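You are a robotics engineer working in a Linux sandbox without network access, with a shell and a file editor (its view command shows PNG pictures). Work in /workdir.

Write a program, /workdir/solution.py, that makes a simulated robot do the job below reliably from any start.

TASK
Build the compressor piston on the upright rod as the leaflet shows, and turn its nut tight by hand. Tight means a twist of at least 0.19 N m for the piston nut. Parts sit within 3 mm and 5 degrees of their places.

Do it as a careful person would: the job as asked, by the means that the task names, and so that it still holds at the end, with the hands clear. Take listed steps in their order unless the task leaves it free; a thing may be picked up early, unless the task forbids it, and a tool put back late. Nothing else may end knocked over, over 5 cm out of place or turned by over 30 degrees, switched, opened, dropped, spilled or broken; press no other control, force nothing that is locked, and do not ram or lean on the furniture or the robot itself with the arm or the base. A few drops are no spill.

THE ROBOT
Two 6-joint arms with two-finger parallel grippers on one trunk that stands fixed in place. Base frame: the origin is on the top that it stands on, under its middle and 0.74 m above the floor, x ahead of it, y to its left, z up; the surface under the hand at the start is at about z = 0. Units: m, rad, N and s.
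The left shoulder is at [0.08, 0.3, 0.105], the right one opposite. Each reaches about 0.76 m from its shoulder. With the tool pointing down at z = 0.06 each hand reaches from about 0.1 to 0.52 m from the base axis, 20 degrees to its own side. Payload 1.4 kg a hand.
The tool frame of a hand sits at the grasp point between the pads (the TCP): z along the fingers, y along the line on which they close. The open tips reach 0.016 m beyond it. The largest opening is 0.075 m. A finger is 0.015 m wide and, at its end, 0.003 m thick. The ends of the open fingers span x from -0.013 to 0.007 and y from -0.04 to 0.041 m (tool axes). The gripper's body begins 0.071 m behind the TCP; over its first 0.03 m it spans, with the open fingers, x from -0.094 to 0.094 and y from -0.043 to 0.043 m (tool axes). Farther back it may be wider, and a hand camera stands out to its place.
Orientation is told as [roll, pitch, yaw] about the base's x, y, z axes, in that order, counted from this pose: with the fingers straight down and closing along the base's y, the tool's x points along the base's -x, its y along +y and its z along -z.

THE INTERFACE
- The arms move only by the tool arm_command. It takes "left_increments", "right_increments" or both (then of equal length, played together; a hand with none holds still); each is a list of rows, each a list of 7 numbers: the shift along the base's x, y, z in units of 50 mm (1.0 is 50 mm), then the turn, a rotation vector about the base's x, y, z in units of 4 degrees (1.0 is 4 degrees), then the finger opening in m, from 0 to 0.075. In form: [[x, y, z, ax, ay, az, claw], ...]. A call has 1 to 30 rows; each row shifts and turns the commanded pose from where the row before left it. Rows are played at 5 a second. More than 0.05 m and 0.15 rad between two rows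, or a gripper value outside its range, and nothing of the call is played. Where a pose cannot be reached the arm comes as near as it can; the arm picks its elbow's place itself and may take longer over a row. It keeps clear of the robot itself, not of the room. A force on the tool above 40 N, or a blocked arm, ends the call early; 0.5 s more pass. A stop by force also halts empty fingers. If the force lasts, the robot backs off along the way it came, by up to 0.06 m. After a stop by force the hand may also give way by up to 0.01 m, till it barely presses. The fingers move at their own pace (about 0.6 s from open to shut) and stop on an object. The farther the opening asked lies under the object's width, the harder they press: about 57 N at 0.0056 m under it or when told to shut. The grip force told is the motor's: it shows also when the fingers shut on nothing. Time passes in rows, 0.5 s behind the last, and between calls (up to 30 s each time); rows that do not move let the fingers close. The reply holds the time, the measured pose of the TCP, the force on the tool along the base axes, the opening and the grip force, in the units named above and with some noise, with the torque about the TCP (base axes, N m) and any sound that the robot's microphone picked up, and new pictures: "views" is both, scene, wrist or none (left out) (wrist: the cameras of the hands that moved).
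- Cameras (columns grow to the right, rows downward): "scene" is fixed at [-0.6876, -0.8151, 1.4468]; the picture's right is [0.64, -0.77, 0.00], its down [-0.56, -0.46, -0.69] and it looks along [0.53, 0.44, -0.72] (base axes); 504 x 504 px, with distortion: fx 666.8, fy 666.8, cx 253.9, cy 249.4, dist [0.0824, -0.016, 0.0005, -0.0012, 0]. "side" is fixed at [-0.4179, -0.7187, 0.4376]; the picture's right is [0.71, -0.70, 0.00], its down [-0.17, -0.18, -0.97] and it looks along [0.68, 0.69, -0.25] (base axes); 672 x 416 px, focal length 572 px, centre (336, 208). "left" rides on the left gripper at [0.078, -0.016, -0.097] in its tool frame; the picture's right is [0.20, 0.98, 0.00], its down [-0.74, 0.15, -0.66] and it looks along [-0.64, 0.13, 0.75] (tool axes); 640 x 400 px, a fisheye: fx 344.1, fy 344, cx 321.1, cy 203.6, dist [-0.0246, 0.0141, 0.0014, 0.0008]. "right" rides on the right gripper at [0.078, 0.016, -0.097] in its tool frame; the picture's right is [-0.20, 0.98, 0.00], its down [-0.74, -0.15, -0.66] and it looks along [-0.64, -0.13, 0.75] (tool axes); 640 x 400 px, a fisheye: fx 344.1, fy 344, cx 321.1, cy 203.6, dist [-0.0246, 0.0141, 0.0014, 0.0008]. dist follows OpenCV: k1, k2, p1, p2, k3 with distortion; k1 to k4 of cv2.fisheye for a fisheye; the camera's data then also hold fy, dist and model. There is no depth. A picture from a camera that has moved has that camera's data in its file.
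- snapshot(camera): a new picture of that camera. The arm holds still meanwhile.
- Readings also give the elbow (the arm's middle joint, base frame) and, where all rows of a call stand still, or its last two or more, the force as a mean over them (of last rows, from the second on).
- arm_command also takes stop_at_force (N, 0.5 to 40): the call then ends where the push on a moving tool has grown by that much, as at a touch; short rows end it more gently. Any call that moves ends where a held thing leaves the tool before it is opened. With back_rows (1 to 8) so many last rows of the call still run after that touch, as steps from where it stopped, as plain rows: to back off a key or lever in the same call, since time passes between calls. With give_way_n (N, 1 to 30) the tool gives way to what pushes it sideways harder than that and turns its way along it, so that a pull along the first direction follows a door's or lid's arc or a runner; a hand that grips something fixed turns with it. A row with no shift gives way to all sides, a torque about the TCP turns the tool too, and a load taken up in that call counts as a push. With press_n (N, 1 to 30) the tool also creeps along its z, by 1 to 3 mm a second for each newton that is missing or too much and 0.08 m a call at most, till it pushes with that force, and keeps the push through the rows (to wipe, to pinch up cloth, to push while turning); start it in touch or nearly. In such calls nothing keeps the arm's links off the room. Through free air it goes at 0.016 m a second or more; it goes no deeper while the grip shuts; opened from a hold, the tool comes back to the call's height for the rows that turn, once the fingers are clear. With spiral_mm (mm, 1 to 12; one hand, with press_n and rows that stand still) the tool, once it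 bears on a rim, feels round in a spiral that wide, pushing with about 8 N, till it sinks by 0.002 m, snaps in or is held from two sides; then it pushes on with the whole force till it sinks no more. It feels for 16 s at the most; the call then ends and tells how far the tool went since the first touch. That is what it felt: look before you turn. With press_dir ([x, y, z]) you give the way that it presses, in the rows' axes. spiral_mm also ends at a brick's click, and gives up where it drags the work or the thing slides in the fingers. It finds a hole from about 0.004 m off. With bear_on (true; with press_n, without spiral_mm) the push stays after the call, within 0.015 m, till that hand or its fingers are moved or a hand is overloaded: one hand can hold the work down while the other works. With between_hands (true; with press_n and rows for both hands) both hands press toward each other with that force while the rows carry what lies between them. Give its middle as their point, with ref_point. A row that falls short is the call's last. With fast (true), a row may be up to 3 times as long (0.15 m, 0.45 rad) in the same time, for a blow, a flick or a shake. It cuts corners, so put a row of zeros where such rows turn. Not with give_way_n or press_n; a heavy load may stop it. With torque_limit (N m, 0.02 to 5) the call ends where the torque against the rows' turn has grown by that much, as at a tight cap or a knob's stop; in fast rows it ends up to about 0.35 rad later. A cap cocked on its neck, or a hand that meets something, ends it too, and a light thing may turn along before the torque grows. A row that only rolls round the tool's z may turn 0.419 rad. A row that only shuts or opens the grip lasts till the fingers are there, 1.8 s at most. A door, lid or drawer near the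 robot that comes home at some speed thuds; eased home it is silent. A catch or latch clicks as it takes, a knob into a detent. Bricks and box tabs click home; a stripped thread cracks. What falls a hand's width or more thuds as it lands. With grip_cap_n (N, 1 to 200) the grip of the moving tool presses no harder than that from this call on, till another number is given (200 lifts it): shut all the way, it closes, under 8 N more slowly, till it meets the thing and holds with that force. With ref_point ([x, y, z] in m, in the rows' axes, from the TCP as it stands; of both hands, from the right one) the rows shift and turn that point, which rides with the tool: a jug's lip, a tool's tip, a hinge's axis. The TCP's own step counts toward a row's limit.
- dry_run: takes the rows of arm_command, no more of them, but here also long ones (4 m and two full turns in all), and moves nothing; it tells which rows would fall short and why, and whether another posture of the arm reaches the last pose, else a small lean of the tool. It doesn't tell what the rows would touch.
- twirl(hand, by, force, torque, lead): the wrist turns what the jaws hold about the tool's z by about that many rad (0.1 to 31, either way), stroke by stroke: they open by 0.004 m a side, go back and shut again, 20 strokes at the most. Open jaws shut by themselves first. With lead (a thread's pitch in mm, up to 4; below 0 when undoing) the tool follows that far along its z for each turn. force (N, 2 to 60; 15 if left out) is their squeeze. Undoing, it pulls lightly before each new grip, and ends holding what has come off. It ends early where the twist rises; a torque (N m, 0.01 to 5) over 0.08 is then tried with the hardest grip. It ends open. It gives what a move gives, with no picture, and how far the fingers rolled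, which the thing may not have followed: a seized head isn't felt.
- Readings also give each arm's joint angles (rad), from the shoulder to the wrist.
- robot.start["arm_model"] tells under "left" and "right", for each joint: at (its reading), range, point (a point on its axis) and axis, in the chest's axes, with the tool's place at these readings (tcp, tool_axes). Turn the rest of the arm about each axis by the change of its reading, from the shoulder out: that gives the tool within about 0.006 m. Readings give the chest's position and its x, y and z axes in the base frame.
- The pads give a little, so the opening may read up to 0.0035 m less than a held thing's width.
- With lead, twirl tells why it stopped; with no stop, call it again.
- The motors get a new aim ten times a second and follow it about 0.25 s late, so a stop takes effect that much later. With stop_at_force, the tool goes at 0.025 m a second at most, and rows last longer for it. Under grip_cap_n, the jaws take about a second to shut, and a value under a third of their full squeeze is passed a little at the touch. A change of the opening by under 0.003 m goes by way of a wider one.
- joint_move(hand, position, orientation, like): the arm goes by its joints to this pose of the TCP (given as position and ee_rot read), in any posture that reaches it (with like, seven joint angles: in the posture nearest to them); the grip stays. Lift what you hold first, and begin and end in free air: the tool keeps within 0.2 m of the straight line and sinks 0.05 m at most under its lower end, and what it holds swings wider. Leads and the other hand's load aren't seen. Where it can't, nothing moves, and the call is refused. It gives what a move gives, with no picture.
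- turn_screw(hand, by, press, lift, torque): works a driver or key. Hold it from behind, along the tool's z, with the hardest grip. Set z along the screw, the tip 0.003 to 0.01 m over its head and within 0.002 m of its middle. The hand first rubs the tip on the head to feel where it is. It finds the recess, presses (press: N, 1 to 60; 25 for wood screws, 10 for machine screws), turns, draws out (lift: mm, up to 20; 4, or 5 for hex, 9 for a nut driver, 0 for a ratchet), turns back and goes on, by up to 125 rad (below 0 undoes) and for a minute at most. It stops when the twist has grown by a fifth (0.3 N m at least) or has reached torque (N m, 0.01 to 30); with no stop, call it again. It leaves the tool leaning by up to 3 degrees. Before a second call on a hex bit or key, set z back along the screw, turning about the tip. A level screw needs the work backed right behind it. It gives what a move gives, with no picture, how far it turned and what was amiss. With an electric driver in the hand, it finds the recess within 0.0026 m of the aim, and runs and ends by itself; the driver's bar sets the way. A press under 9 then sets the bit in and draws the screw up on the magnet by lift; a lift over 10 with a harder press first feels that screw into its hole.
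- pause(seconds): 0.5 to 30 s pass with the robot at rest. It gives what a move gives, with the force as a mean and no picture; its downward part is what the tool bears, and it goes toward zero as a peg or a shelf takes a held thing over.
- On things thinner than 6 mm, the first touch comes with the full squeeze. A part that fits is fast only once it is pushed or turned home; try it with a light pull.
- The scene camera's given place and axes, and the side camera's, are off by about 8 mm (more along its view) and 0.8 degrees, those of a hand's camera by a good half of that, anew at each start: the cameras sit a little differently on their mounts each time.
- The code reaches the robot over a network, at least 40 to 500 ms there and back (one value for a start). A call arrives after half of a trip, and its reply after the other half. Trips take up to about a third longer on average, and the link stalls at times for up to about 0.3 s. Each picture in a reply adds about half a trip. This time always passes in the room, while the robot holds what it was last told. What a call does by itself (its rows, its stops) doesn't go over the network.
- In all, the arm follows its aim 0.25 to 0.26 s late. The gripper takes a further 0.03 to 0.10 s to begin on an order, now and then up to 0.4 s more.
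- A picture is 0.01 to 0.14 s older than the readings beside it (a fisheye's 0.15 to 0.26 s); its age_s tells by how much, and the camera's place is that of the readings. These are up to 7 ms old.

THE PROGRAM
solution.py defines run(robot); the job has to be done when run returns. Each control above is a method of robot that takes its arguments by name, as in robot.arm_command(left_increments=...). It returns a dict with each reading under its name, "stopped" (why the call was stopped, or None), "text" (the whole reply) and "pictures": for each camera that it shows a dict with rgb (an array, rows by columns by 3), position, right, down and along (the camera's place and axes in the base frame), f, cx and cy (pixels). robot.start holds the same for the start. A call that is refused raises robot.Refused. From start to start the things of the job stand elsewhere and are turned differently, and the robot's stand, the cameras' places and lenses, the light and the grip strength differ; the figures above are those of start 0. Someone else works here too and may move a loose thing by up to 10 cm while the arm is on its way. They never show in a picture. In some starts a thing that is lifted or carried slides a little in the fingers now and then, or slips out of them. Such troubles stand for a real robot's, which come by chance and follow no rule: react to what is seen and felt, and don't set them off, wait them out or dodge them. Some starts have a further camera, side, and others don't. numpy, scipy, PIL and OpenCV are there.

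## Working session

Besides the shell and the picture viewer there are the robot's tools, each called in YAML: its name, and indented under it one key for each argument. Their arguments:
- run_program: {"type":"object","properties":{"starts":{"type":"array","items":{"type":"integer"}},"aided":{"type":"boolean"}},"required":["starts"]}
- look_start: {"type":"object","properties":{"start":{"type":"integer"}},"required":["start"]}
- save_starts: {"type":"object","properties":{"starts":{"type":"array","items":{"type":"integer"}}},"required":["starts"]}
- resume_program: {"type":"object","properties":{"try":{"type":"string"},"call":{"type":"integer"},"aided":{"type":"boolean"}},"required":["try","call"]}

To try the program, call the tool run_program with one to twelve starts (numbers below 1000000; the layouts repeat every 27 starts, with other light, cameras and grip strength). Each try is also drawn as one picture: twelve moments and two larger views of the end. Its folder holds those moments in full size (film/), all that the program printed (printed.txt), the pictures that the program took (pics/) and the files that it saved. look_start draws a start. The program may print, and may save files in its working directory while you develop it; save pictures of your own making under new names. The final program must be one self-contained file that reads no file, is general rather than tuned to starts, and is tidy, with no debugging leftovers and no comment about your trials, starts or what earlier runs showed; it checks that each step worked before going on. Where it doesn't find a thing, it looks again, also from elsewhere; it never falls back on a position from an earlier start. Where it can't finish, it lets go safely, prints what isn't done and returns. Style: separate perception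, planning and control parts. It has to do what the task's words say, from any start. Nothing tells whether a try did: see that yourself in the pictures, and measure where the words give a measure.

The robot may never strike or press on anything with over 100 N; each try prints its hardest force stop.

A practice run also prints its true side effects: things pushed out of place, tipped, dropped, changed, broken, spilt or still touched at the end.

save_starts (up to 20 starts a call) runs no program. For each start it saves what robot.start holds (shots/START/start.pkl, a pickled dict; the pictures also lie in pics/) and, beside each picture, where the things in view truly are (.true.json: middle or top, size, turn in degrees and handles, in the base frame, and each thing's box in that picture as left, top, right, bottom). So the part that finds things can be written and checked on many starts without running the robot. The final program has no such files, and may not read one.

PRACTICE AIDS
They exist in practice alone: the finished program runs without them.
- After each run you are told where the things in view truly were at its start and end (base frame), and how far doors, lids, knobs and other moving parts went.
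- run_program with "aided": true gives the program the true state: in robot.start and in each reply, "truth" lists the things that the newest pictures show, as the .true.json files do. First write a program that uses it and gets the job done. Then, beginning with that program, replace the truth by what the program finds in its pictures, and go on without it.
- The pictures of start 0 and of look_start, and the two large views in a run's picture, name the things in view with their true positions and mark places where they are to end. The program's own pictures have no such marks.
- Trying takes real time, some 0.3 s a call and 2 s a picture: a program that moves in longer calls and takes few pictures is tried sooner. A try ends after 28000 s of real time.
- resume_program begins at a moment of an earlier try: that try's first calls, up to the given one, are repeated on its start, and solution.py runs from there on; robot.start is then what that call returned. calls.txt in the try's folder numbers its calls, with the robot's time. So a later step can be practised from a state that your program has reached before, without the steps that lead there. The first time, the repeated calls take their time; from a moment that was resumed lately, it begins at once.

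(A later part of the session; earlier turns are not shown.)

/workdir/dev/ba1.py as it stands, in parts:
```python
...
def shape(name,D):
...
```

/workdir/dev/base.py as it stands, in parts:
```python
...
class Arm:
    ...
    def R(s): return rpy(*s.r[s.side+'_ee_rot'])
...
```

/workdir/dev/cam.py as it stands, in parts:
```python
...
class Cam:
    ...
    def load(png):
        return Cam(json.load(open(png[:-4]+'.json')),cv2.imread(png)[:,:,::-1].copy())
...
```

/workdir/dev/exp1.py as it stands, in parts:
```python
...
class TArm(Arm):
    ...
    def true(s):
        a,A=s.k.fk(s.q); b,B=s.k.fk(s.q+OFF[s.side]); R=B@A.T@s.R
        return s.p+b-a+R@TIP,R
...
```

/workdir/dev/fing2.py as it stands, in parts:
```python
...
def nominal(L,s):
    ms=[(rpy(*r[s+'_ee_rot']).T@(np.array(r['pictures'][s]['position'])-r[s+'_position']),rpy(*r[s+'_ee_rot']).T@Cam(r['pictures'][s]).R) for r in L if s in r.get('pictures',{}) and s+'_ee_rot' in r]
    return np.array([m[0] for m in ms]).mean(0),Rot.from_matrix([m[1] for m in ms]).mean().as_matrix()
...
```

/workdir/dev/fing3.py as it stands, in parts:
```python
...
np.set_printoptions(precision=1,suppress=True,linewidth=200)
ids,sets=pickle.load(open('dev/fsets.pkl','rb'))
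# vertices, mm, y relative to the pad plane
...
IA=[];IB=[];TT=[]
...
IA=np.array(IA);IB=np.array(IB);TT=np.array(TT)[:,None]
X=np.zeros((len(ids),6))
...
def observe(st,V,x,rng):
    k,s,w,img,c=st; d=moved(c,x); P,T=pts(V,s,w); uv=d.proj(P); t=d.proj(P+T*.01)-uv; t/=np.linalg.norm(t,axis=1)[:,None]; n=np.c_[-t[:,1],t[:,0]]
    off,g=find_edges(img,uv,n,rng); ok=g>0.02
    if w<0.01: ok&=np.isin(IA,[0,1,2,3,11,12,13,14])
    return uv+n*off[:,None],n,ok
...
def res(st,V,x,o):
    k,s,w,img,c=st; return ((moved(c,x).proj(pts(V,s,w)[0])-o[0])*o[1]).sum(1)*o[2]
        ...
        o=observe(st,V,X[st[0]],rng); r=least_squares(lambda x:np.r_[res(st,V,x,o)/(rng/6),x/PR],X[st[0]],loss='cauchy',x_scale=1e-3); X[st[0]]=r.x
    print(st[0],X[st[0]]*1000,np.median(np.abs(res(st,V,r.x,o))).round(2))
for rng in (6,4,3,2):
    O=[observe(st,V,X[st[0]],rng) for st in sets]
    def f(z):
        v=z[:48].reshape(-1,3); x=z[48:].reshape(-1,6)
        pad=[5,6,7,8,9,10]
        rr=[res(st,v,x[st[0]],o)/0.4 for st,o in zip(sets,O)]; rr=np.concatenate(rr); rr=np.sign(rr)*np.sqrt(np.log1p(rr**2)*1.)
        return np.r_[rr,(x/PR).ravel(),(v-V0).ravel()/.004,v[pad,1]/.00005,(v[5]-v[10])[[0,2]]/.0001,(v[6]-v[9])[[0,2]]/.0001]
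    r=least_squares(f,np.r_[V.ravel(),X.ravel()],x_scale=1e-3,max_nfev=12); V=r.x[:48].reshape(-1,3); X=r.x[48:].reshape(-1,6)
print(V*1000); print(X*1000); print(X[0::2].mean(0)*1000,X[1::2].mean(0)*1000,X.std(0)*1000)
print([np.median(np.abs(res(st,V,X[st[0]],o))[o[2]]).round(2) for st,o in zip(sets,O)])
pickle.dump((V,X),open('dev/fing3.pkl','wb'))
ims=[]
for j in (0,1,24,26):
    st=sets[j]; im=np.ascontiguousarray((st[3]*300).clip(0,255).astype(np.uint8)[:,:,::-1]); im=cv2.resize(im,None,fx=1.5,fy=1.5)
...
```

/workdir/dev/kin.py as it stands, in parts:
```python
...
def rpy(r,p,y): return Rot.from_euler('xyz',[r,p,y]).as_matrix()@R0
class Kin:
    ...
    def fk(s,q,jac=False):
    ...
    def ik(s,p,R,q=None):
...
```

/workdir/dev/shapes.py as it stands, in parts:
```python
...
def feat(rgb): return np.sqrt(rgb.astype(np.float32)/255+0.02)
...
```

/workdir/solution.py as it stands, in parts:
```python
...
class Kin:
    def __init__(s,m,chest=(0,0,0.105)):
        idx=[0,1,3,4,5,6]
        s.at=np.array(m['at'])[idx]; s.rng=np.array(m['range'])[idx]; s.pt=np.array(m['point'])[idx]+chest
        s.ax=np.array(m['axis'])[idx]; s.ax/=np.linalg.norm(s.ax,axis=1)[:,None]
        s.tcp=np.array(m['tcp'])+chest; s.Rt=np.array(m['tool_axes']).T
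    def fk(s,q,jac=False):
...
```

View /workdir/dev/t.png

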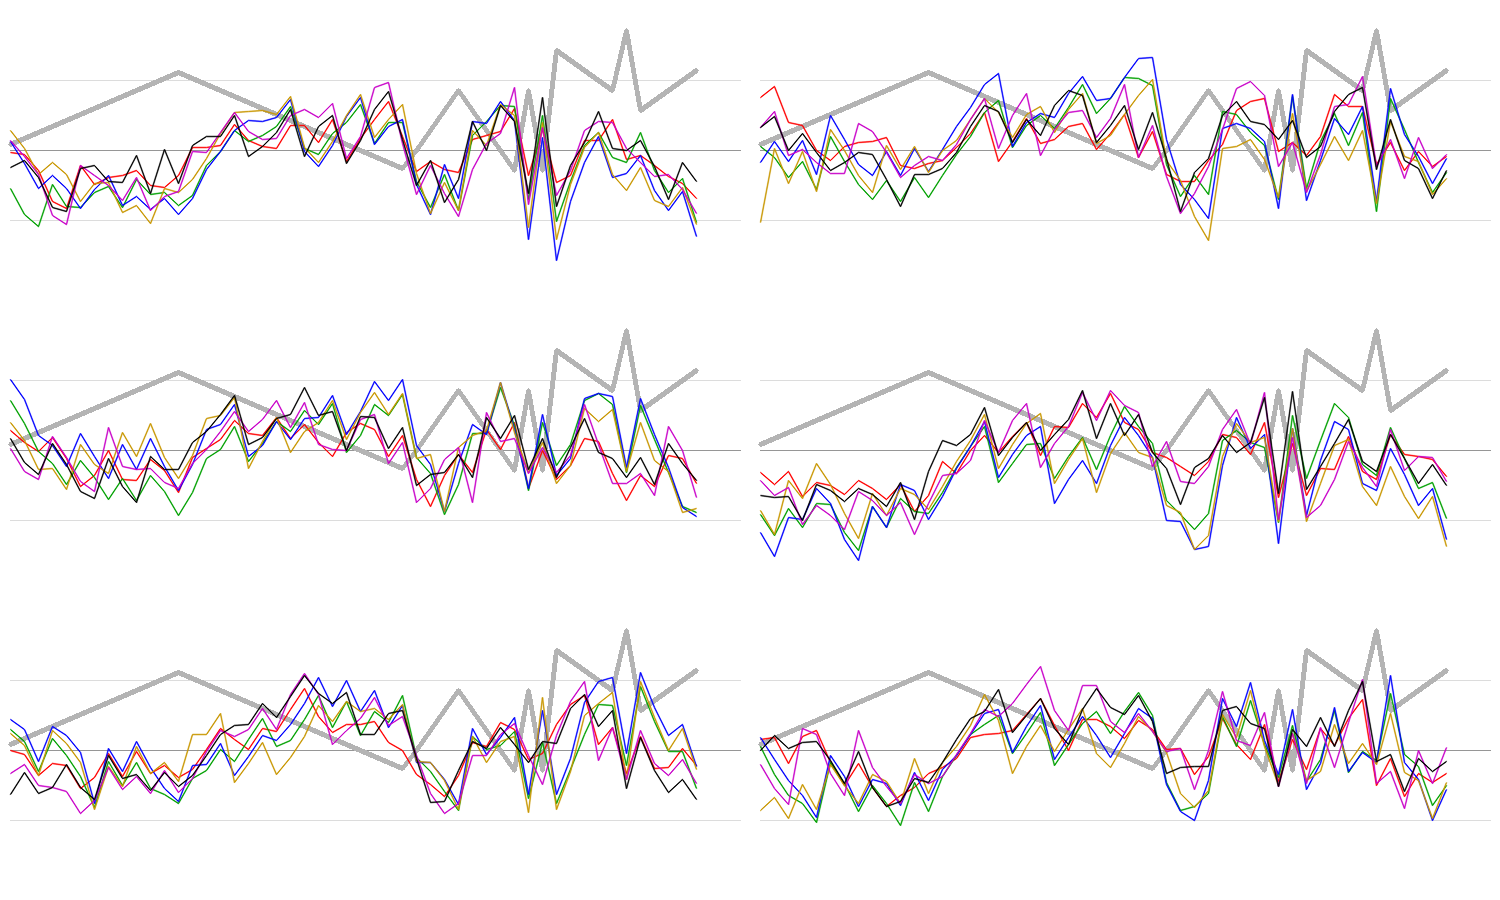

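```bash
cd /workdir; python - <<'E'
import sys,pickle; sys.path.insert(0,'dev')
from kin import *
from cam import Cam
np.set_printoptions(precision=1,suppress=True,linewidth=220,floatmode='fixed',sign=' ')
L=pickle.load(open('runs/007_start0/log.pkl','rb')); s='left'; ai=0
k=Kin(L[0]['arm_model'][s]); f=lambda a:' '.join('%5.1f'%v for v in a)
for r in L[1:]:
    q=np.array(r[s+'_joint angles'])[[0,1,3,4,5,6]]; qc=k.ik(*r['cmd'][ai],q); p,R=k.fk(q); Rr=rpy(*r[s+'_ee_rot'])
    print(r.get('s'),'\t',f((q-qc)*1000*np.array([1,-1,1,-1,1,1])),'| read-cmd',f((r[s+'_position']-r['cmd'][ai][0])*1000),'| read-fk',f((r[s+'_position']-p)*1000),f(Rot.from_matrix(Rr@R.T).as_rotvec()*1000))
E
```

```text
None 	  -6.9  -7.8  -1.9   8.5  -4.7  -9.0 | read-cmd   2.9   0.1  -1.6 | read-fk   0.0  -0.1   0.0   0.5  -0.4   0.0
None 	  -6.9  -9.8   0.1   8.5  -4.7  -9.0 | read-cmd   2.4   0.3  -2.3 | read-fk  -0.1   0.0   0.1  -1.4   0.1   0.2
None 	  -4.9  -4.8   3.1   6.5  -4.7  -5.0 | read-cmd   1.2  -0.1  -1.5 | read-fk   0.2  -0.2   0.4  -0.1  -1.3  -2.0
None 	  -4.9  -2.8   5.1   8.5  -3.7  -5.0 | read-cmd   1.2   0.3  -1.7 | read-fk   0.2   0.0   0.3   1.4   0.3  -0.1
None 	  -6.9  -2.8   5.1   8.5  -3.7  -7.0 | read-cmd   1.2   0.6  -2.0 | read-fk   0.0  -0.2   0.0  -0.3   0.8   0.1
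None 	  -6.9  -2.8   5.1   8.5  -3.7  -7.0 | read-cmd   1.2   0.5  -2.0 | read-fk   0.0  -0.3   0.0  -0.3   0.8   0.1
None 	   3.0  -5.5   0.4   1.6   3.3  -2.0 | read-cmd   0.5  -0.0  -1.1 | read-fk  -0.1   0.0   0.0  -0.4  -0.3   0.0
None 	  -0.9  -5.5   0.4   1.6   3.3  -2.0 | read-cmd   0.7   0.6  -1.2 | read-fk   0.0  -0.2  -0.1  -0.3   0.7   0.0
None 	  -0.9  -5.5   0.4   1.6   2.3  -2.0 | read-cmd   0.6   0.5  -1.1 | read-fk  -0.1  -0.1   0.0  -0.3   0.7   0.0
None 	  -0.9  -5.5   0.4  -0.4   2.3  -2.0 | read-cmd   0.2   0.6  -1.0 | read-fk   0.0  -0.1   0.1  -0.4  -0.3  -1.0
None 	  -1.9  -5.5   0.4   2.6  -1.7  -3.0 | read-cmd   0.5   0.4  -1.1 | read-fk  -0.4   0.2   0.1  -0.4  -0.3   1.0
None 	  -1.9  -5.5   0.4   1.6  -1.7  -3.0 | read-cmd   0.5   0.5  -1.1 | read-fk  -0.1   0.3   0.0   1.7   0.5   2.1
None 	   0.0  -3.7   1.6  -3.0   2.3  -7.0 | read-cmd  -0.1   0.3  -2.1 | read-fk   0.5  -0.4  -0.1   0.0  -0.3   0.5
3 	  -0.9  -5.8  -0.4   3.0   0.3  -3.0 | read-cmd   0.9   0.5  -1.9 | read-fk  -0.4  -0.0  -0.5   0.6   1.7   0.4
6 	  -1.0  -9.7  -3.4   0.0  -0.7  -3.0 | read-cmd   1.2   0.1  -2.2 | read-fk  -0.3  -0.2  -0.3  -1.0   0.7   0.7
9 	  -4.0 -11.7  -6.4  -3.0  -3.7  -4.0 | read-cmd   1.2   0.6  -2.0 | read-fk  -0.4  -0.3  -0.1   0.1   0.7  -0.9
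12 	  -7.0  -5.7  -3.4  -1.0  -8.7  -7.0 | read-cmd   0.7   1.3  -0.5 | read-fk  -0.2   0.1   0.3   0.2  -0.3  -0.9
15 	  -8.0  -8.7  -6.4  -5.0  -9.7  -8.0 | read-cmd   0.9   1.5  -1.0 | read-fk   0.1   0.0   0.1  -0.3  -1.3  -0.7
18 	  -2.0  -8.7  -9.4  -7.0  -0.7  -1.0 | read-cmd   0.5   0.5  -0.4 | read-fk  -0.3  -0.1  -0.2  -0.3   0.9  -1.9
21 	  -5.0  -7.7  -7.4  -4.0  -3.7  -2.0 | read-cmd   0.5   1.2  -0.5 | read-fk  -0.6   0.0  -0.2   0.2   0.9  -0.1
24 	  -5.0  -7.7  -5.4  -6.0  -6.7  -5.0 | read-cmd   0.1   0.7  -0.9 | read-fk  -0.2  -0.1   0.3   1.0  -2.1   0.4
27 	  -4.0  -8.7  -8.4  -9.0  -7.7  -6.0 | read-cmd   0.1   0.2  -0.8 | read-fk  -0.1  -0.1  -0.0  -0.3  -0.1   1.1
30 	  -4.0  -4.7  -6.4  -8.0  -3.7  -2.0 | read-cmd  -0.2   0.4   0.2 | read-fk  -0.0  -0.4   0.3  -0.9  -0.9  -0.1
33 	  -3.0  -7.7  -9.4 -11.0  -6.7  -5.0 | read-cmd  -0.3   0.5  -0.2 | read-fk  -0.2   0.4   0.2  -0.9  -0.9  -0.1
36 	  -5.0  -5.7  -6.4  -6.0  -6.7   1.0 | read-cmd   0.5   0.7  -0.1 | read-fk   0.2   0.2   0.1   0.6  -0.7  -0.3
39 	  -2.0  -8.7  -9.4  -7.0  -3.7  -4.0 | read-cmd   1.0   0.4   0.1 | read-fk   0.1   0.2   0.3  -1.3  -1.5  -0.3
36 	   1.0  -5.7  -5.4  -2.0  -0.7  -1.0 | read-cmd   0.8  -0.2  -0.1 | read-fk  -0.2   0.2   0.0  -0.5   1.5   2.3
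33 	   0.0  -2.7  -2.4   1.0   0.3   2.0 | read-cmd   0.4  -0.3   0.1 | read-fk  -0.5  -0.2   0.0  -0.5   1.4  -0.7
30 	   1.0   0.2   0.6   4.0   3.3   1.0 | read-cmd   0.6   0.1   0.3 | read-fk  -0.2  -0.0  -0.1  -1.2   1.4   0.7
27 	   4.0   3.3   3.6   7.0   6.3   6.0 | read-cmd   0.4  -0.6   0.5 | read-fk  -0.2   0.1  -0.1  -0.0   1.4  -0.9
24 	   2.0  -0.8   1.6   3.0   4.3   0.0 | read-cmd   0.4  -0.0  -0.5 | read-fk  -0.1  -0.0  -0.0  -0.8  -1.8  -1.1
21 	   2.0   2.3   4.6   6.0   3.3   2.0 | read-cmd   0.4   0.1  -0.2 | read-fk   0.0   0.3   0.1  -0.6   0.0  -0.7
18 	   1.0   4.3   5.6   5.0   3.3   3.0 | read-cmd   0.0   0.1  -0.0 | read-fk   0.3   0.0   0.0  -1.0  -0.0  -0.5
15 	   4.0   7.3   8.6   8.0   6.3   8.0 | read-cmd  -0.1  -0.6   0.3 | read-fk   0.3   0.0   0.1   0.2  -0.0  -2.1
12 	   4.0   1.3  -0.4   1.0   5.3   0.0 | read-cmd   0.1  -0.2   0.2 | read-fk  -0.1   0.3  -0.4   1.0   1.8   0.0
9 	   0.0   0.2  -0.4  -1.0   3.3   3.0 | read-cmd   0.1   0.3   0.4 | read-fk   0.2  -0.1   0.3   0.9  -0.2   0.0
6 	   4.0   3.3   2.6   2.0   8.3   6.0 | read-cmd  -0.1  -0.6   0.7 | read-fk   0.2  -0.3   0.3  -0.7  -0.2  -2.1
3 	  -1.0   3.2   5.6   5.0  -0.7  -1.0 | read-cmd  -0.1   0.5   0.1 | read-fk   0.0   0.2   0.5   0.1  -1.3  -0.3
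0 	   3.0   6.3   8.6   8.0   3.3   3.0 | read-cmd  -0.1  -0.3   0.3 | read-fk   0.1   0.3   0.5  -0.2  -1.3  -0.7
-3 	   5.0   0.3  -1.4   0.0   6.3   5.0 | read-cmd   0.2  -0.3   0.2 | read-fk  -0.0   0.6  -0.3   1.7  -0.3   2.8
-6 	   8.0   3.3   1.6   3.0   9.3   8.0 | read-cmd   0.1  -1.1   0.5 | read-fk  -0.0   0.4  -0.2   0.1  -0.3   1.7
-9 	   2.0   5.3   3.6   6.0   0.3   2.0 | read-cmd   0.4  -0.6   0.4 | read-fk   0.1   0.2  -0.7   0.8   1.7   0.0
0 	  -2.0  -3.7  -5.4  -3.0  -6.7  -5.0 | read-cmd   0.5   0.2  -0.1 | read-fk  -0.1   0.4  -0.5   0.3   1.7   1.3
10 	  -1.0  -8.7 -10.4 -11.0  -2.7  -1.0 | read-cmd   0.3   0.3  -0.3 | read-fk   0.2   0.4  -0.0   0.7  -1.3   0.6
20 	  -3.0  -3.7  -3.4  -3.0  -5.7  -8.0 | read-cmd  -0.4   0.2  -0.9 | read-fk  -0.6  -0.2  -0.6  -0.6   2.8  -0.1
30 	  -4.0  -7.7  -7.4  -8.0 -10.7  -4.0 | read-cmd   0.1  -0.3  -1.2 | read-fk  -0.1  -0.0  -0.5   1.1   1.9  -0.2
20 	   1.1   2.3   3.6   2.0  -2.7   4.0 | read-cmd  -0.3  -1.2  -0.5 | read-fk   0.1  -0.2  -0.2  -0.1  -0.1  -0.5
10 	   2.1   3.2   1.6   0.0   0.3   0.0 | read-cmd  -0.9  -0.5   0.1 | read-fk  -0.3   0.1  -0.4   0.6   0.8   0.2
0 	   3.0   6.3   6.6   6.0   3.3   7.0 | read-cmd  -0.3  -0.8   0.3 | read-fk   0.1  -0.0  -0.0  -0.4  -0.3  -0.7
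-10 	   5.0   6.3   4.6   6.0   8.3   5.0 | read-cmd  -0.2  -0.7   1.0 | read-fk  -0.2  -0.1   0.0   1.1   0.7  -1.2
30 	  -2.0  -7.7 -13.4 -12.0  -5.7  -6.0 | read-cmd   0.4   0.2   1.1 | read-fk   0.1   0.2   0.1  -1.6  -0.9   0.3
-10 	   3.0   6.3   2.6   4.0   3.3   7.0 | read-cmd   0.1  -0.8   1.3 | read-fk   0.2   0.0  -0.2  -0.3   0.7   0.5
50 	  -3.0 -10.7 -15.4 -13.0  -4.7  -6.0 | read-cmd   0.8   0.8   0.9 | read-fk   0.1   0.3   0.3  -0.3  -1.1  -1.1
45 	  -3.0  -5.7  -8.4  -6.0  -2.7  -3.0 | read-cmd   0.6   0.8   0.6 | read-fk  -0.1   0.2   0.1  -0.7  -1.2   1.1
40 	   2.0  -0.7  -3.4   1.0   3.3   2.0 | read-cmd   0.3  -0.1   0.9 | read-fk  -0.5   0.2  -0.2   0.2   0.8  -0.3
35 	   2.0   2.3   1.6   2.0   3.3   5.0 | read-cmd  -0.0  -0.0   0.4 | read-fk   0.0   0.3  -0.0   0.3  -0.4   1.5
30 	   5.0  -0.7  -4.4  -5.0   5.3   1.0 | read-cmd  -0.0  -0.8   0.7 | read-fk   0.3   0.1  -0.1  -0.6  -0.6  -0.7
60 	  -1.0  -1.8  -2.4  -5.0   1.3   1.0 | read-cmd  -0.5   0.5  -0.0 | read-fk  -0.0  -0.0   0.2  -0.2  -0.0  -1.1
20 	  -1.0   3.2   0.6  -2.0  -0.7   1.0 | read-cmd  -0.7  -0.1   0.8 | read-fk   0.2  -0.2   0.2  -1.0  -0.1  -0.5
25 	  -1.9  -1.8  -4.4  -5.0  -3.7  -2.0 | read-cmd  -0.4   0.2   0.3 | read-fk  -0.2   0.1  -0.1   0.2   2.0  -0.1
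30 	  -4.0  -6.7  -9.4  -8.0  -3.7  -7.0 | read-cmd   0.3   1.0   0.3 | read-fk  -0.2  -0.0  -0.0   0.2   0.1  -0.1
35 	  -5.0  -4.7  -5.4  -5.0  -5.7  -2.0 | read-cmd   0.2   0.8   0.2 | read-fk  -0.1  -0.0   0.3  -0.1  -0.7   0.1
40 	  -7.0  -9.7 -12.4 -11.0  -8.7  -3.0 | read-cmd   0.7   1.0  -0.1 | read-fk   0.1   0.0  -0.2   0.6   0.3  -1.3
```

```bash
cd /workdir; python - <<'E'
import sys,pickle; sys.path.insert(0,'dev')
from shapes import *
ids,sets=pickle.load(open('dev/fsets.pkl','rb')); sets=sets[:24]
for st in (0,1,2):
    L=pickle.load(open('runs/007_start%d/log.pkl'%st,'rb'))
    for s in ('left','right'):
        c=[t for t in sets if t[0]==ids['start%d'%st,s]][0][4]
        for a in range(2,7):
            w=(L[a][s+'_width']+L[a+6][s+'_width'])/2
            sets.append((ids['start%d'%st,s],s,w,(feat(L[a]['pictures'][s]['rgb'])+feat(L[a+6]['pictures'][s]['rgb']))/2,c)); print(st,s,L[a][s+'_width'],L[a+6][s+'_width'],end=' | ')
pickle.dump((ids,sets),open('dev/fsets.pkl','wb'))
s=open('dev/fing3.py').read()
s=s.replace("for rng in (6,4,3,2):","for rng in (8,6,4,3,2):").replace("res(st,v,x[st[0]],o)/0.4 for","res(st,v,x[st[0]],o)/(rng*rng/12) for").replace("if w<0.01: ok&=np.isin(IA,[0,1,2,3,11,12,13,14])","if w<0.025: ok&=np.isin(IA,[0,1,2,3,11,12,13])\n    if w<0.05: ok&=IA!=14").replace("    print(st[0],X[st[0]]*1000,np.median(np.abs(res(st,V,r.x,o))).round(2))\n","").replace("for j in (0,1,24,26)","for j in (26,27,28,32)").replace("print(X*1000); ","").replace("print([np.median(np.abs(res(st,V,X[st[0]],o))[o[2]]).round(2) for st,o in zip(sets,O)])","print(np.array([np.median(np.abs(res(st,V,X[st[0]],o))[o[2]]) for st,o in zip(sets,O)])*100)").replace("max_nfev=12","max_nfev=6")
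open('dev/fing3.py','w').write(s)
E
time python dev/fing3.py | tail -22
```

```text
0 left 0.075 0.0748 | 0 left 0.0601 0.0599 | 0 left 0.0447 0.0451 | 0 left 0.0302 0.0298 | 0 left 0.0152 0.0151 | 0 right 0.0751 0.0751 | 0 right 0.06 0.0596 | 0 right 0.0452 0.0448 | 0 right 0.03 0.0302 | 0 right 0.0149 0.0149 | 1 left 0.0749 0.0751 | 1 left 0.0601 0.0599 | 1 left 0.0452 0.0452 | 1 left 0.0301 0.0298 | 1 left 0.0151 0.0153 | 1 right 0.0749 0.0748 | 1 right 0.0598 0.0595 | 1 right 0.045 0.0445 | 1 right 0.0302 0.0295 | 1 right 0.0148 0.0147 | 2 left 0.0751 0.0745 | 2 left 0.06 0.0599 | 2 left 0.0449 0.0443 | 2 left 0.0301 0.0298 | 2 left 0.0147 0.0147 | 2 right 0.0751 0.0752 | 2 right 0.0598 0.0601 | 2 right 0.045 0.0453 | 2 right 0.03 0.0299 | 2 right 0.0149 0.0151 |  [  7.5 -25.6 -52.8]
 [  7.4 -25.1 -59.4]
 [-23.8 -18.7 -66.8]]
[[  5.2  24.3 -66.4]
 [  4.8  24.7 -56.3]
 [  6.3  23.  -48.6]
 [  6.4   7.3 -12.2]
 [  6.1   2.3  15.7]
 [  4.8  -0.1  15.3]
 [ -7.9   0.3  14.8]
 [-48.    0.3 -42. ]
 [-43.9  -0.7 -35.4]
 [ -8.3   0.2  14.8]
 [  4.8  -0.1  15.2]
 [  5.2  -2.5  16.2]
 [  5.2  -7.4 -11.9]
 [  5.2 -24.7 -54.3]
 [  5.5 -24.5 -62.5]
 [-19.8 -23.3 -63.4]]
[-1.6 -0.9 -0.   4.5  1.3 -4.8] [ 1.1 -1.1  0.8 -5.7 -1.   1. ] [3.3 2.5 4.1 6.4 4.9 5.9]
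[11.3 18.  11.7 12.8 10.3 12.5 11.   9.8 10.5 12.4 14.3 11.1 11.2 11.8 14.3 11.8 15.4 12.6 12.2 13.1 14.6 14.9 11.4  9.  16.6 14.1 18.9 13.2 21.4 21.2 31.4 17.3 21.5 24.  16.4 13.7 23.4 19.6 17.1
 16.2 16.1 15.4 16.2 11.3 14.3 18.7 37.  28.9 10.7 20.5 21.  27.9 15.9  6.6]
real	0m52.201s
user	0m57.072s
sys	0m2.427s
```

View /workdir/dev/t.png

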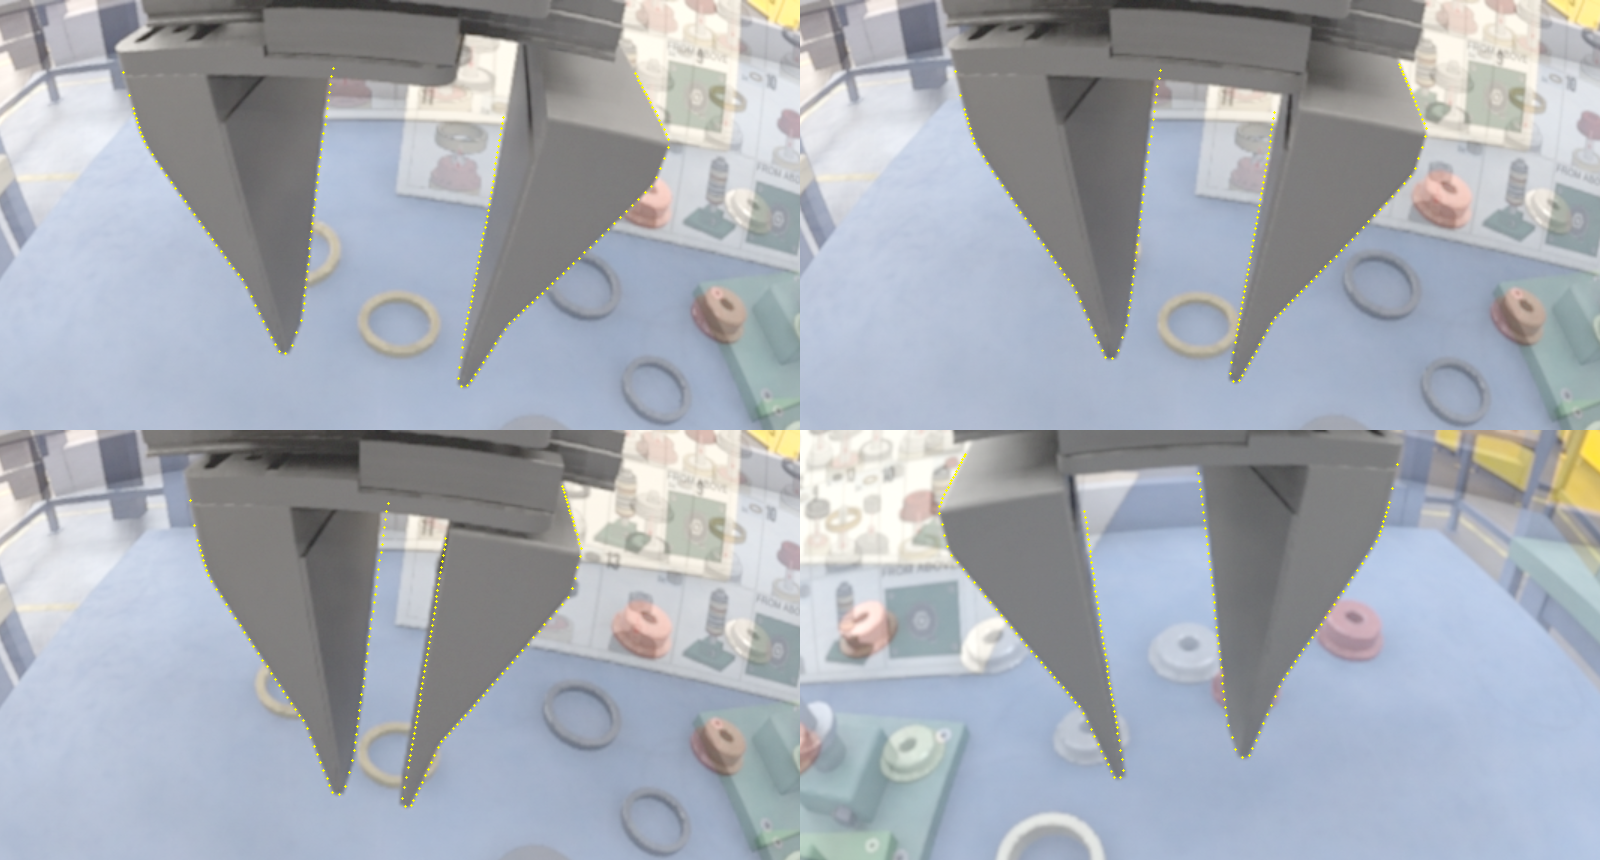

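```bash
cd /workdir; mkdir -p src
python - <<'E'
import json,glob,numpy as np,pickle
for s in range(20):
    d=pickle.load(open('shots/%d/start.pkl'%s,'rb')); T={}
    for f in glob.glob('shots/%d/pics/*.true.json'%s):
        j=json.load(open(f)); j=j if isinstance(j,list) else j.get('things',j)
        for t in j: T[(t['name'],tuple(t['centre']))]=t
    lf=[t for t in T.values() if t['name']=='leaflet']; P=np.array([t['centre'][:2] for t in T.values() if t['name']!='leaflet'])
    D=np.linalg.norm(P[:,None]-P,axis=2)+np.eye(len(P)); 
    if not lf: print(s,'no leaflet',len(P)); continue
    lf=lf[0]; a=np.radians(lf['yaw']); u=np.array([np.cos(a),np.sin(a)]); v=np.array([-u[1],u[0]]); q=P-lf['centre'][:2]
    g=np.hypot(np.maximum(np.abs(q@u)-lf['size'][0]/2,0),np.maximum(np.abs(q@v)-lf['size'][1]/2,0))
    print(s,len(P),lf['centre'][:2],lf['yaw'],lf['size'],'gap %.3f'%g.min(),'mind %.3f'%D.min(),P.min(0),P.max(0), [k[0] for k in T if k[0] not in ('tall carrier','short carrier','rider band','sealing ring','breaker ring','end plate','piston nut','leaflet')])
E
```

```text
0 12 [0.61, 0.054] -97.0 [0.42, 0.193, 0.265] gap 0.087 mind 0.098 [ 0.089 -0.346] [0.44  0.267] []
1 12 [0.623, -0.031] -90.0 [0.42, 0.193, 0.265] gap 0.058 mind 0.092 [ 0.136 -0.345] [0.469 0.307] []
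2 12 [0.666, 0.097] -92.0 [0.42, 0.193, 0.265] gap 0.073 mind 0.092 [ 0.184 -0.164] [0.527 0.374] []
3 12 [0.672, 0.004] -91.0 [0.42, 0.193, 0.265] gap 0.052 mind 0.083 [ 0.167 -0.234] [0.522 0.306] []
4 12 [0.661, -0.024] -87.0 [0.42, 0.193, 0.265] gap 0.082 mind 0.082 [ 0.161 -0.251] [0.538 0.385] []
5 12 [0.671, 0.011] -93.0 [0.42, 0.193, 0.265] gap 0.078 mind 0.103 [ 0.096 -0.347] [0.489 0.202] []
6 12 [0.669, 0.13] -91.0 [0.42, 0.193, 0.265] gap 0.093 mind 0.080 [ 0.169 -0.262] [0.477 0.26 ] []
7 12 [0.658, 0.067] -95.0 [0.42, 0.193, 0.265] gap 0.052 mind 0.072 [ 0.185 -0.168] [0.498 0.368] []
8 12 [0.645, -0.02] -95.0 [0.42, 0.193, 0.265] gap 0.084 mind 0.082 [ 0.162 -0.316] [0.475 0.281] []
9 12 [0.647, 0.004] -92.0 [0.42, 0.193, 0.265] gap 0.069 mind 0.092 [ 0.202 -0.355] [0.487 0.267] []
10 12 [0.641, 0.017] -91.0 [0.42, 0.193, 0.265] gap 0.060 mind 0.067 [ 0.15  -0.264] [0.567 0.33 ] []
11 12 [0.648, 0.103] -89.0 [0.42, 0.193, 0.265] gap 0.087 mind 0.089 [ 0.106 -0.123] [0.467 0.418] []
12 12 [0.615, 0.022] -92.0 [0.42, 0.193, 0.265] gap 0.044 mind 0.092 [-0.001 -0.251] [0.495 0.35 ] []
13 12 [0.674, -0.026] -90.0 [0.42, 0.193, 0.265] gap 0.055 mind 0.093 [ 0.185 -0.369] [0.523 0.156] []
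14 12 [0.648, -0.01] -87.0 [0.42, 0.193, 0.265] gap 0.070 mind 0.082 [ 0.158 -0.251] [0.484 0.405] []
15 12 [0.669, -0.033] -88.0 [0.42, 0.193, 0.265] gap 0.070 mind 0.093 [ 0.152 -0.387] [0.496 0.23 ] []
16 12 [0.666, -0.091] -92.0 [0.42, 0.193, 0.265] gap 0.096 mind 0.075 [ 0.209 -0.388] [0.476 0.238] []
17 12 [0.68, -0.091] -88.0 [0.42, 0.193, 0.265] gap 0.053 mind 0.086 [ 0.131 -0.353] [0.541 0.3  ] []
18 12 [0.672, -0.044] -88.0 [0.42, 0.193, 0.265] gap 0.074 mind 0.087 [ 0.134 -0.335] [0.497 0.256] []
19 12 [0.652, -0.023] -90.0 [0.42, 0.193, 0.265] gap 0.086 mind 0.066 [ 0.157 -0.362] [0.47  0.239] []
```

```bash
cd /workdir; sed -n 1,25p dev/ba1.py; cat > src/a_geometry.py <<'E'
"""Builds the compressor piston on its upright rod and turns the nut tight by hand.

The file has five parts: geometry, perception (what a picture shows), estimation (where things
and hands truly are), planning (grips and paths) and control (moves and the job itself).
Lengths are in m, angles in rad, poses are 4 x 4 matrices in the base frame.
"""
from dataclasses import dataclass, field

import cv2
import numpy as np
from scipy.spatial.transform import Rotation

# =============================================================================================
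# Geometry
# =============================================================================================

UP = np.array([0.0, 0.0, 1.0])
FINGERS_DOWN = np.diag([-1.0, 1.0, -1.0])
SIDES = {"left": 1.0, "right": -1.0}


def rotation(vector):
    """Rotation matrices of rotation vectors, for any leading shape."""
    vector = np.asarray(vector, float)
    return Rotation.from_rotvec(vector.reshape(-1, 3)).as_matrix().reshape(vector.shape + (3,))


def rotation_vector(matrix):
    return Rotation.from_matrix(matrix.reshape(-1, 3, 3)).as_rotvec().reshape(matrix.shape[:-1])


def pose(position=(0.0, 0.0, 0.0), axes=np.eye(3)):
    position, axes = np.asarray(position, float), np.asarray(axes, float)
    out = np.zeros(np.broadcast_shapes(position.shape[:-1], axes.shape[:-2]) + (4, 4))
    out[..., :3, :3], out[..., :3, 3], out[..., 3, 3] = axes, position, 1.0
    return out


def inverse(T):
    return np.linalg.inv(T)


def apply(T, points):
    """Points (n x 3) of a frame, told in the frame in which its pose is given."""
    return np.asarray(points, float) @ np.swapaxes(T[..., :3, :3], -1, -2) + T[..., None, :3, 3]


def nudged(T, step):
    """The pose shifted by step[:3] and turned about its own origin by step[3:]."""
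    step = np.asarray(step, float)
    return pose(T[..., :3, 3] + step[..., :3], rotation(step[..., 3:]) @ T[..., :3, :3])


def shifted(T, shift):
    return pose(T[..., :3, 3] + shift, T[..., :3, :3])


def difference(T, start):
    """The step that nudges start into T."""
    turn = T[..., :3, :3] @ np.swapaxes(start[..., :3, :3], -1, -2)
    return np.concatenate([T[..., :3, 3] - start[..., :3, 3], rotation_vector(turn)], -1)


def heading(yaw):
    return np.stack([np.cos(yaw), np.sin(yaw), 0.0 * yaw], -1)


def attitude(yaw, lean):
    """Tool axes with a level closing line, the fingers leaning from straight down toward yaw."""
    return rotation(np.multiply.outer(yaw, UP)) @ rotation(np.multiply.outer(lean, [0, -1, 0])) @ FINGERS_DOWN


def yaw_of(tool):
    return np.arctan2(-tool[..., 0, 1], tool[..., 1, 1])


def wrapped(angle, period=2 * np.pi):
    return (angle + period / 2) % period - period / 2


def tilt_of(T):
    return np.arccos(np.clip(T[2, 2], -1.0, 1.0))


class Chain:
    """Kinematics of one arm. All methods take stacks of postures or poses."""

    def __init__(self, model, chest):
        self.used = [i for i, axis in enumerate(model["axis"]) if np.any(axis)]
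        self.home = np.array(model["at"])[self.used]
        self.limits = np.array(model["range"])[self.used]
        self.points = apply(chest, np.array(model["point"])[self.used])
        axes = np.array(model["axis"])[self.used] @ chest[:3, :3].T
        self.axes = axes / np.linalg.norm(axes, axis=1, keepdims=True)
        self.tool = chest @ pose(model["tcp"], Rotation.from_matrix(np.transpose(model["tool_axes"])).as_matrix())
        self.base = self.points[0] * [1, 1, 0]

    def forward(self, q):
        """The tool's pose, and a point on each joint's axis with that axis."""
        turns = rotation((q - self.home)[..., None] * self.axes)
        links = pose(self.points - np.einsum("...ij,...j->...i", turns, self.points), turns)
        T, points, axes = np.eye(4), [], []
        for i in range(6):
            T = T @ links[..., i, :, :]
            points.append(T[..., :3, :3] @ self.points[i] + T[..., :3, 3])
            axes.append(T[..., :3, :3] @ self.axes[i])
        return T @ self.tool, np.stack(points, -2), np.stack(axes, -2)

    @staticmethod
    def jacobian(points, axes, at):
        return np.swapaxes(np.concatenate([np.cross(axes, at[..., None, :] - points), axes], -1), -1, -2)

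    def solve(self, T, q=None):
        """Joint angles for poses, and how far these stay inside their limits (negative: no way)."""
        if q is None:
            q = np.tile(self.home, T.shape[:-2] + (1,))
            q[..., 0] += self.axes[0, 2] * self.bearing(T[..., :3, 3] - 0.08 * T[..., :3, 2])
        q = np.broadcast_to(q, T.shape[:-2] + (6,)).copy()
        for _ in range(30):
            now, points, axes = self.forward(q)
            error = difference(T, now)
            missed = np.abs(error).max(-1) > 2e-5
            if not missed.any():
                break
            J = self.jacobian(points, axes, now[..., :3, 3])
            Jt = np.swapaxes(J, -1, -2)
            step = np.linalg.solve(Jt @ J + 2e-5 * np.eye(6), Jt @ error[..., None])[..., 0]
            q += step / np.maximum(1.0, np.abs(step).max(-1, keepdims=True) / 0.35)
        room = np.minimum(q - self.limits[:, 0], self.limits[:, 1] - q).min(-1)
        return q, np.where(missed, -1.0, room)

    def bearing(self, point):
        return np.arctan2(point[..., 1] - self.base[1], point[..., 0] - self.base[0])

    def radius(self, point):
        return np.hypot(point[..., 0] - self.base[0], point[..., 1] - self.base[1])


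E
cat > dev/build.py <<'E'
import glob,sys
src=''.join(open(f).read() for f in sorted(glob.glob('/workdir/src/*.py')))
tail=''.join(open(f).read() for f in sys.argv[1:])
open('/workdir/solution.py','w').write(src.rstrip('\n')+'\n'+('\n\n'+tail if tail else ''))
E
python - <<'E'
import sys,pickle,glob; sys.path.insert(0,'dev')
from shapes import *
ims=[]
for st,i,s in ((0,3,'left'),(1,4,'right'),(2,3,'left'),(3,4,'left'),(4,4,'right'),(5,3,'right'),(8,4,'left'),(10,4,'left'),(12,5,'left'),(14,4,'left'),(17,4,'right'),(11,3,'left')):
    L=pickle.load(open('runs/006_start%d/log.pkl'%st,'rb')); ims.append(L[i]['pictures'][s]['rgb'][::-1,::-1,::-1][60:,40:600])
cv2.imwrite('dev/t.png',cv2.resize(np.vstack([np.hstack(ims[i:i+3]) for i in (0,3,6,9)]),None,fx=.9,fy=.9,interpolation=cv2.INTER_AREA))
E
```

```text
import sys,pickle; sys.path.insert(0,'dev')
from shapes import *
from ba0 import D,shape as shape0
np.set_printoptions(precision=4,suppress=True,linewidth=200)
D=dict(D,px=.05,py=.06,pz=.012,bx=.022,by=.025,bz=.039,bo=0.,boss=.0105,cR=.016,c0=.058,c1=.064,rodR=.007,sh=.153,thR=.006,top=.173,sx=.04,sy=.05,sR=.005,sz=.0125,fx=.285,bore=.0072,bore_e=.0072,fy=-.05,fyaw=0.,nAF=.024,nH=.013,nB=.007,nyaw=np.radians(5),Rr2=.026,rr2=.0205)
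def shape(name,D):
    if name=='piston nut':
        return [Prism(hexa(D['nAF'])@Rot.from_euler('z',D['nyaw']).as_matrix()[:2,:2].T,0,D['nH']),Tube(D['nB'],D['nH']-1e-4,D['nH'],rims=(0,1),sides=False)]
    if name=='rider band': return [Tube(D['Rr2'],0,D['Hb'],D['rr2'])]
    if name=='fix':
        Rz=Rot.from_euler('z',D['fyaw']).as_matrix()[:2,:2]
        S=[Prism(np.array(rect(D['px'],D['py']))@Rz.T,0,D['pz']),Prism(np.array(rect(D['bx'],D['by'],D['bo']))@Rz.T,D['pz'],D['bz']),Tube(D['boss'],D['bz'],D['c0'],rims=(1,0)),Tube(D['cR'],D['c0'],D['c1']),Tube(D['rodR'],D['c1'],D['sh']),Tube(D['thR'],D['sh'],D['top'],rims=(0,1))]
        return S+[Tube(D['sR'],D['pz'],D['sz'],at=Rz@q,rims=(0,1),sides=False) for q in np.array(rect(D['sx'],D['sy']))]
    return shape0(name,D)
L=pickle.load(open('runs/004_start0/log.pkl','rb')); PS=pickle.load(open('dev/poses004.pkl','rb'))
truth=[t for t in L[0]['truth'] if t['name']!='leaflet']
for i,t in enumerate(truth): D[f'x{i}'],D[f'y{i}']=t['centre'][:2]
D0=dict(D); keys=list(D)
def bodies(D): return [(shape(t['name'],D),np.array([D[f'x{i}'],D[f'y{i}'],0])) for i,t in enumerate(truth)]+[(shape('fix',D),np.array([D['fx'],D['fy'],0]))]
def pts(B,eye):
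    E=[outline(S,eye-o,0,n=36) for S,o in B]
    return np.vstack([e[0]+o for e,(S,o) in zip(E,B)]),np.vstack([e[1] for e in E])
def dp(Bk,k,eye,E0):
    return np.vstack([outline(S,eye-o,0,n=36)[0]+o if CH[k][j] else E0[j] for j,(S,o) in enumerate(Bk)])
eye0=np.array([1.,1,1]); B=bodies(D)
```

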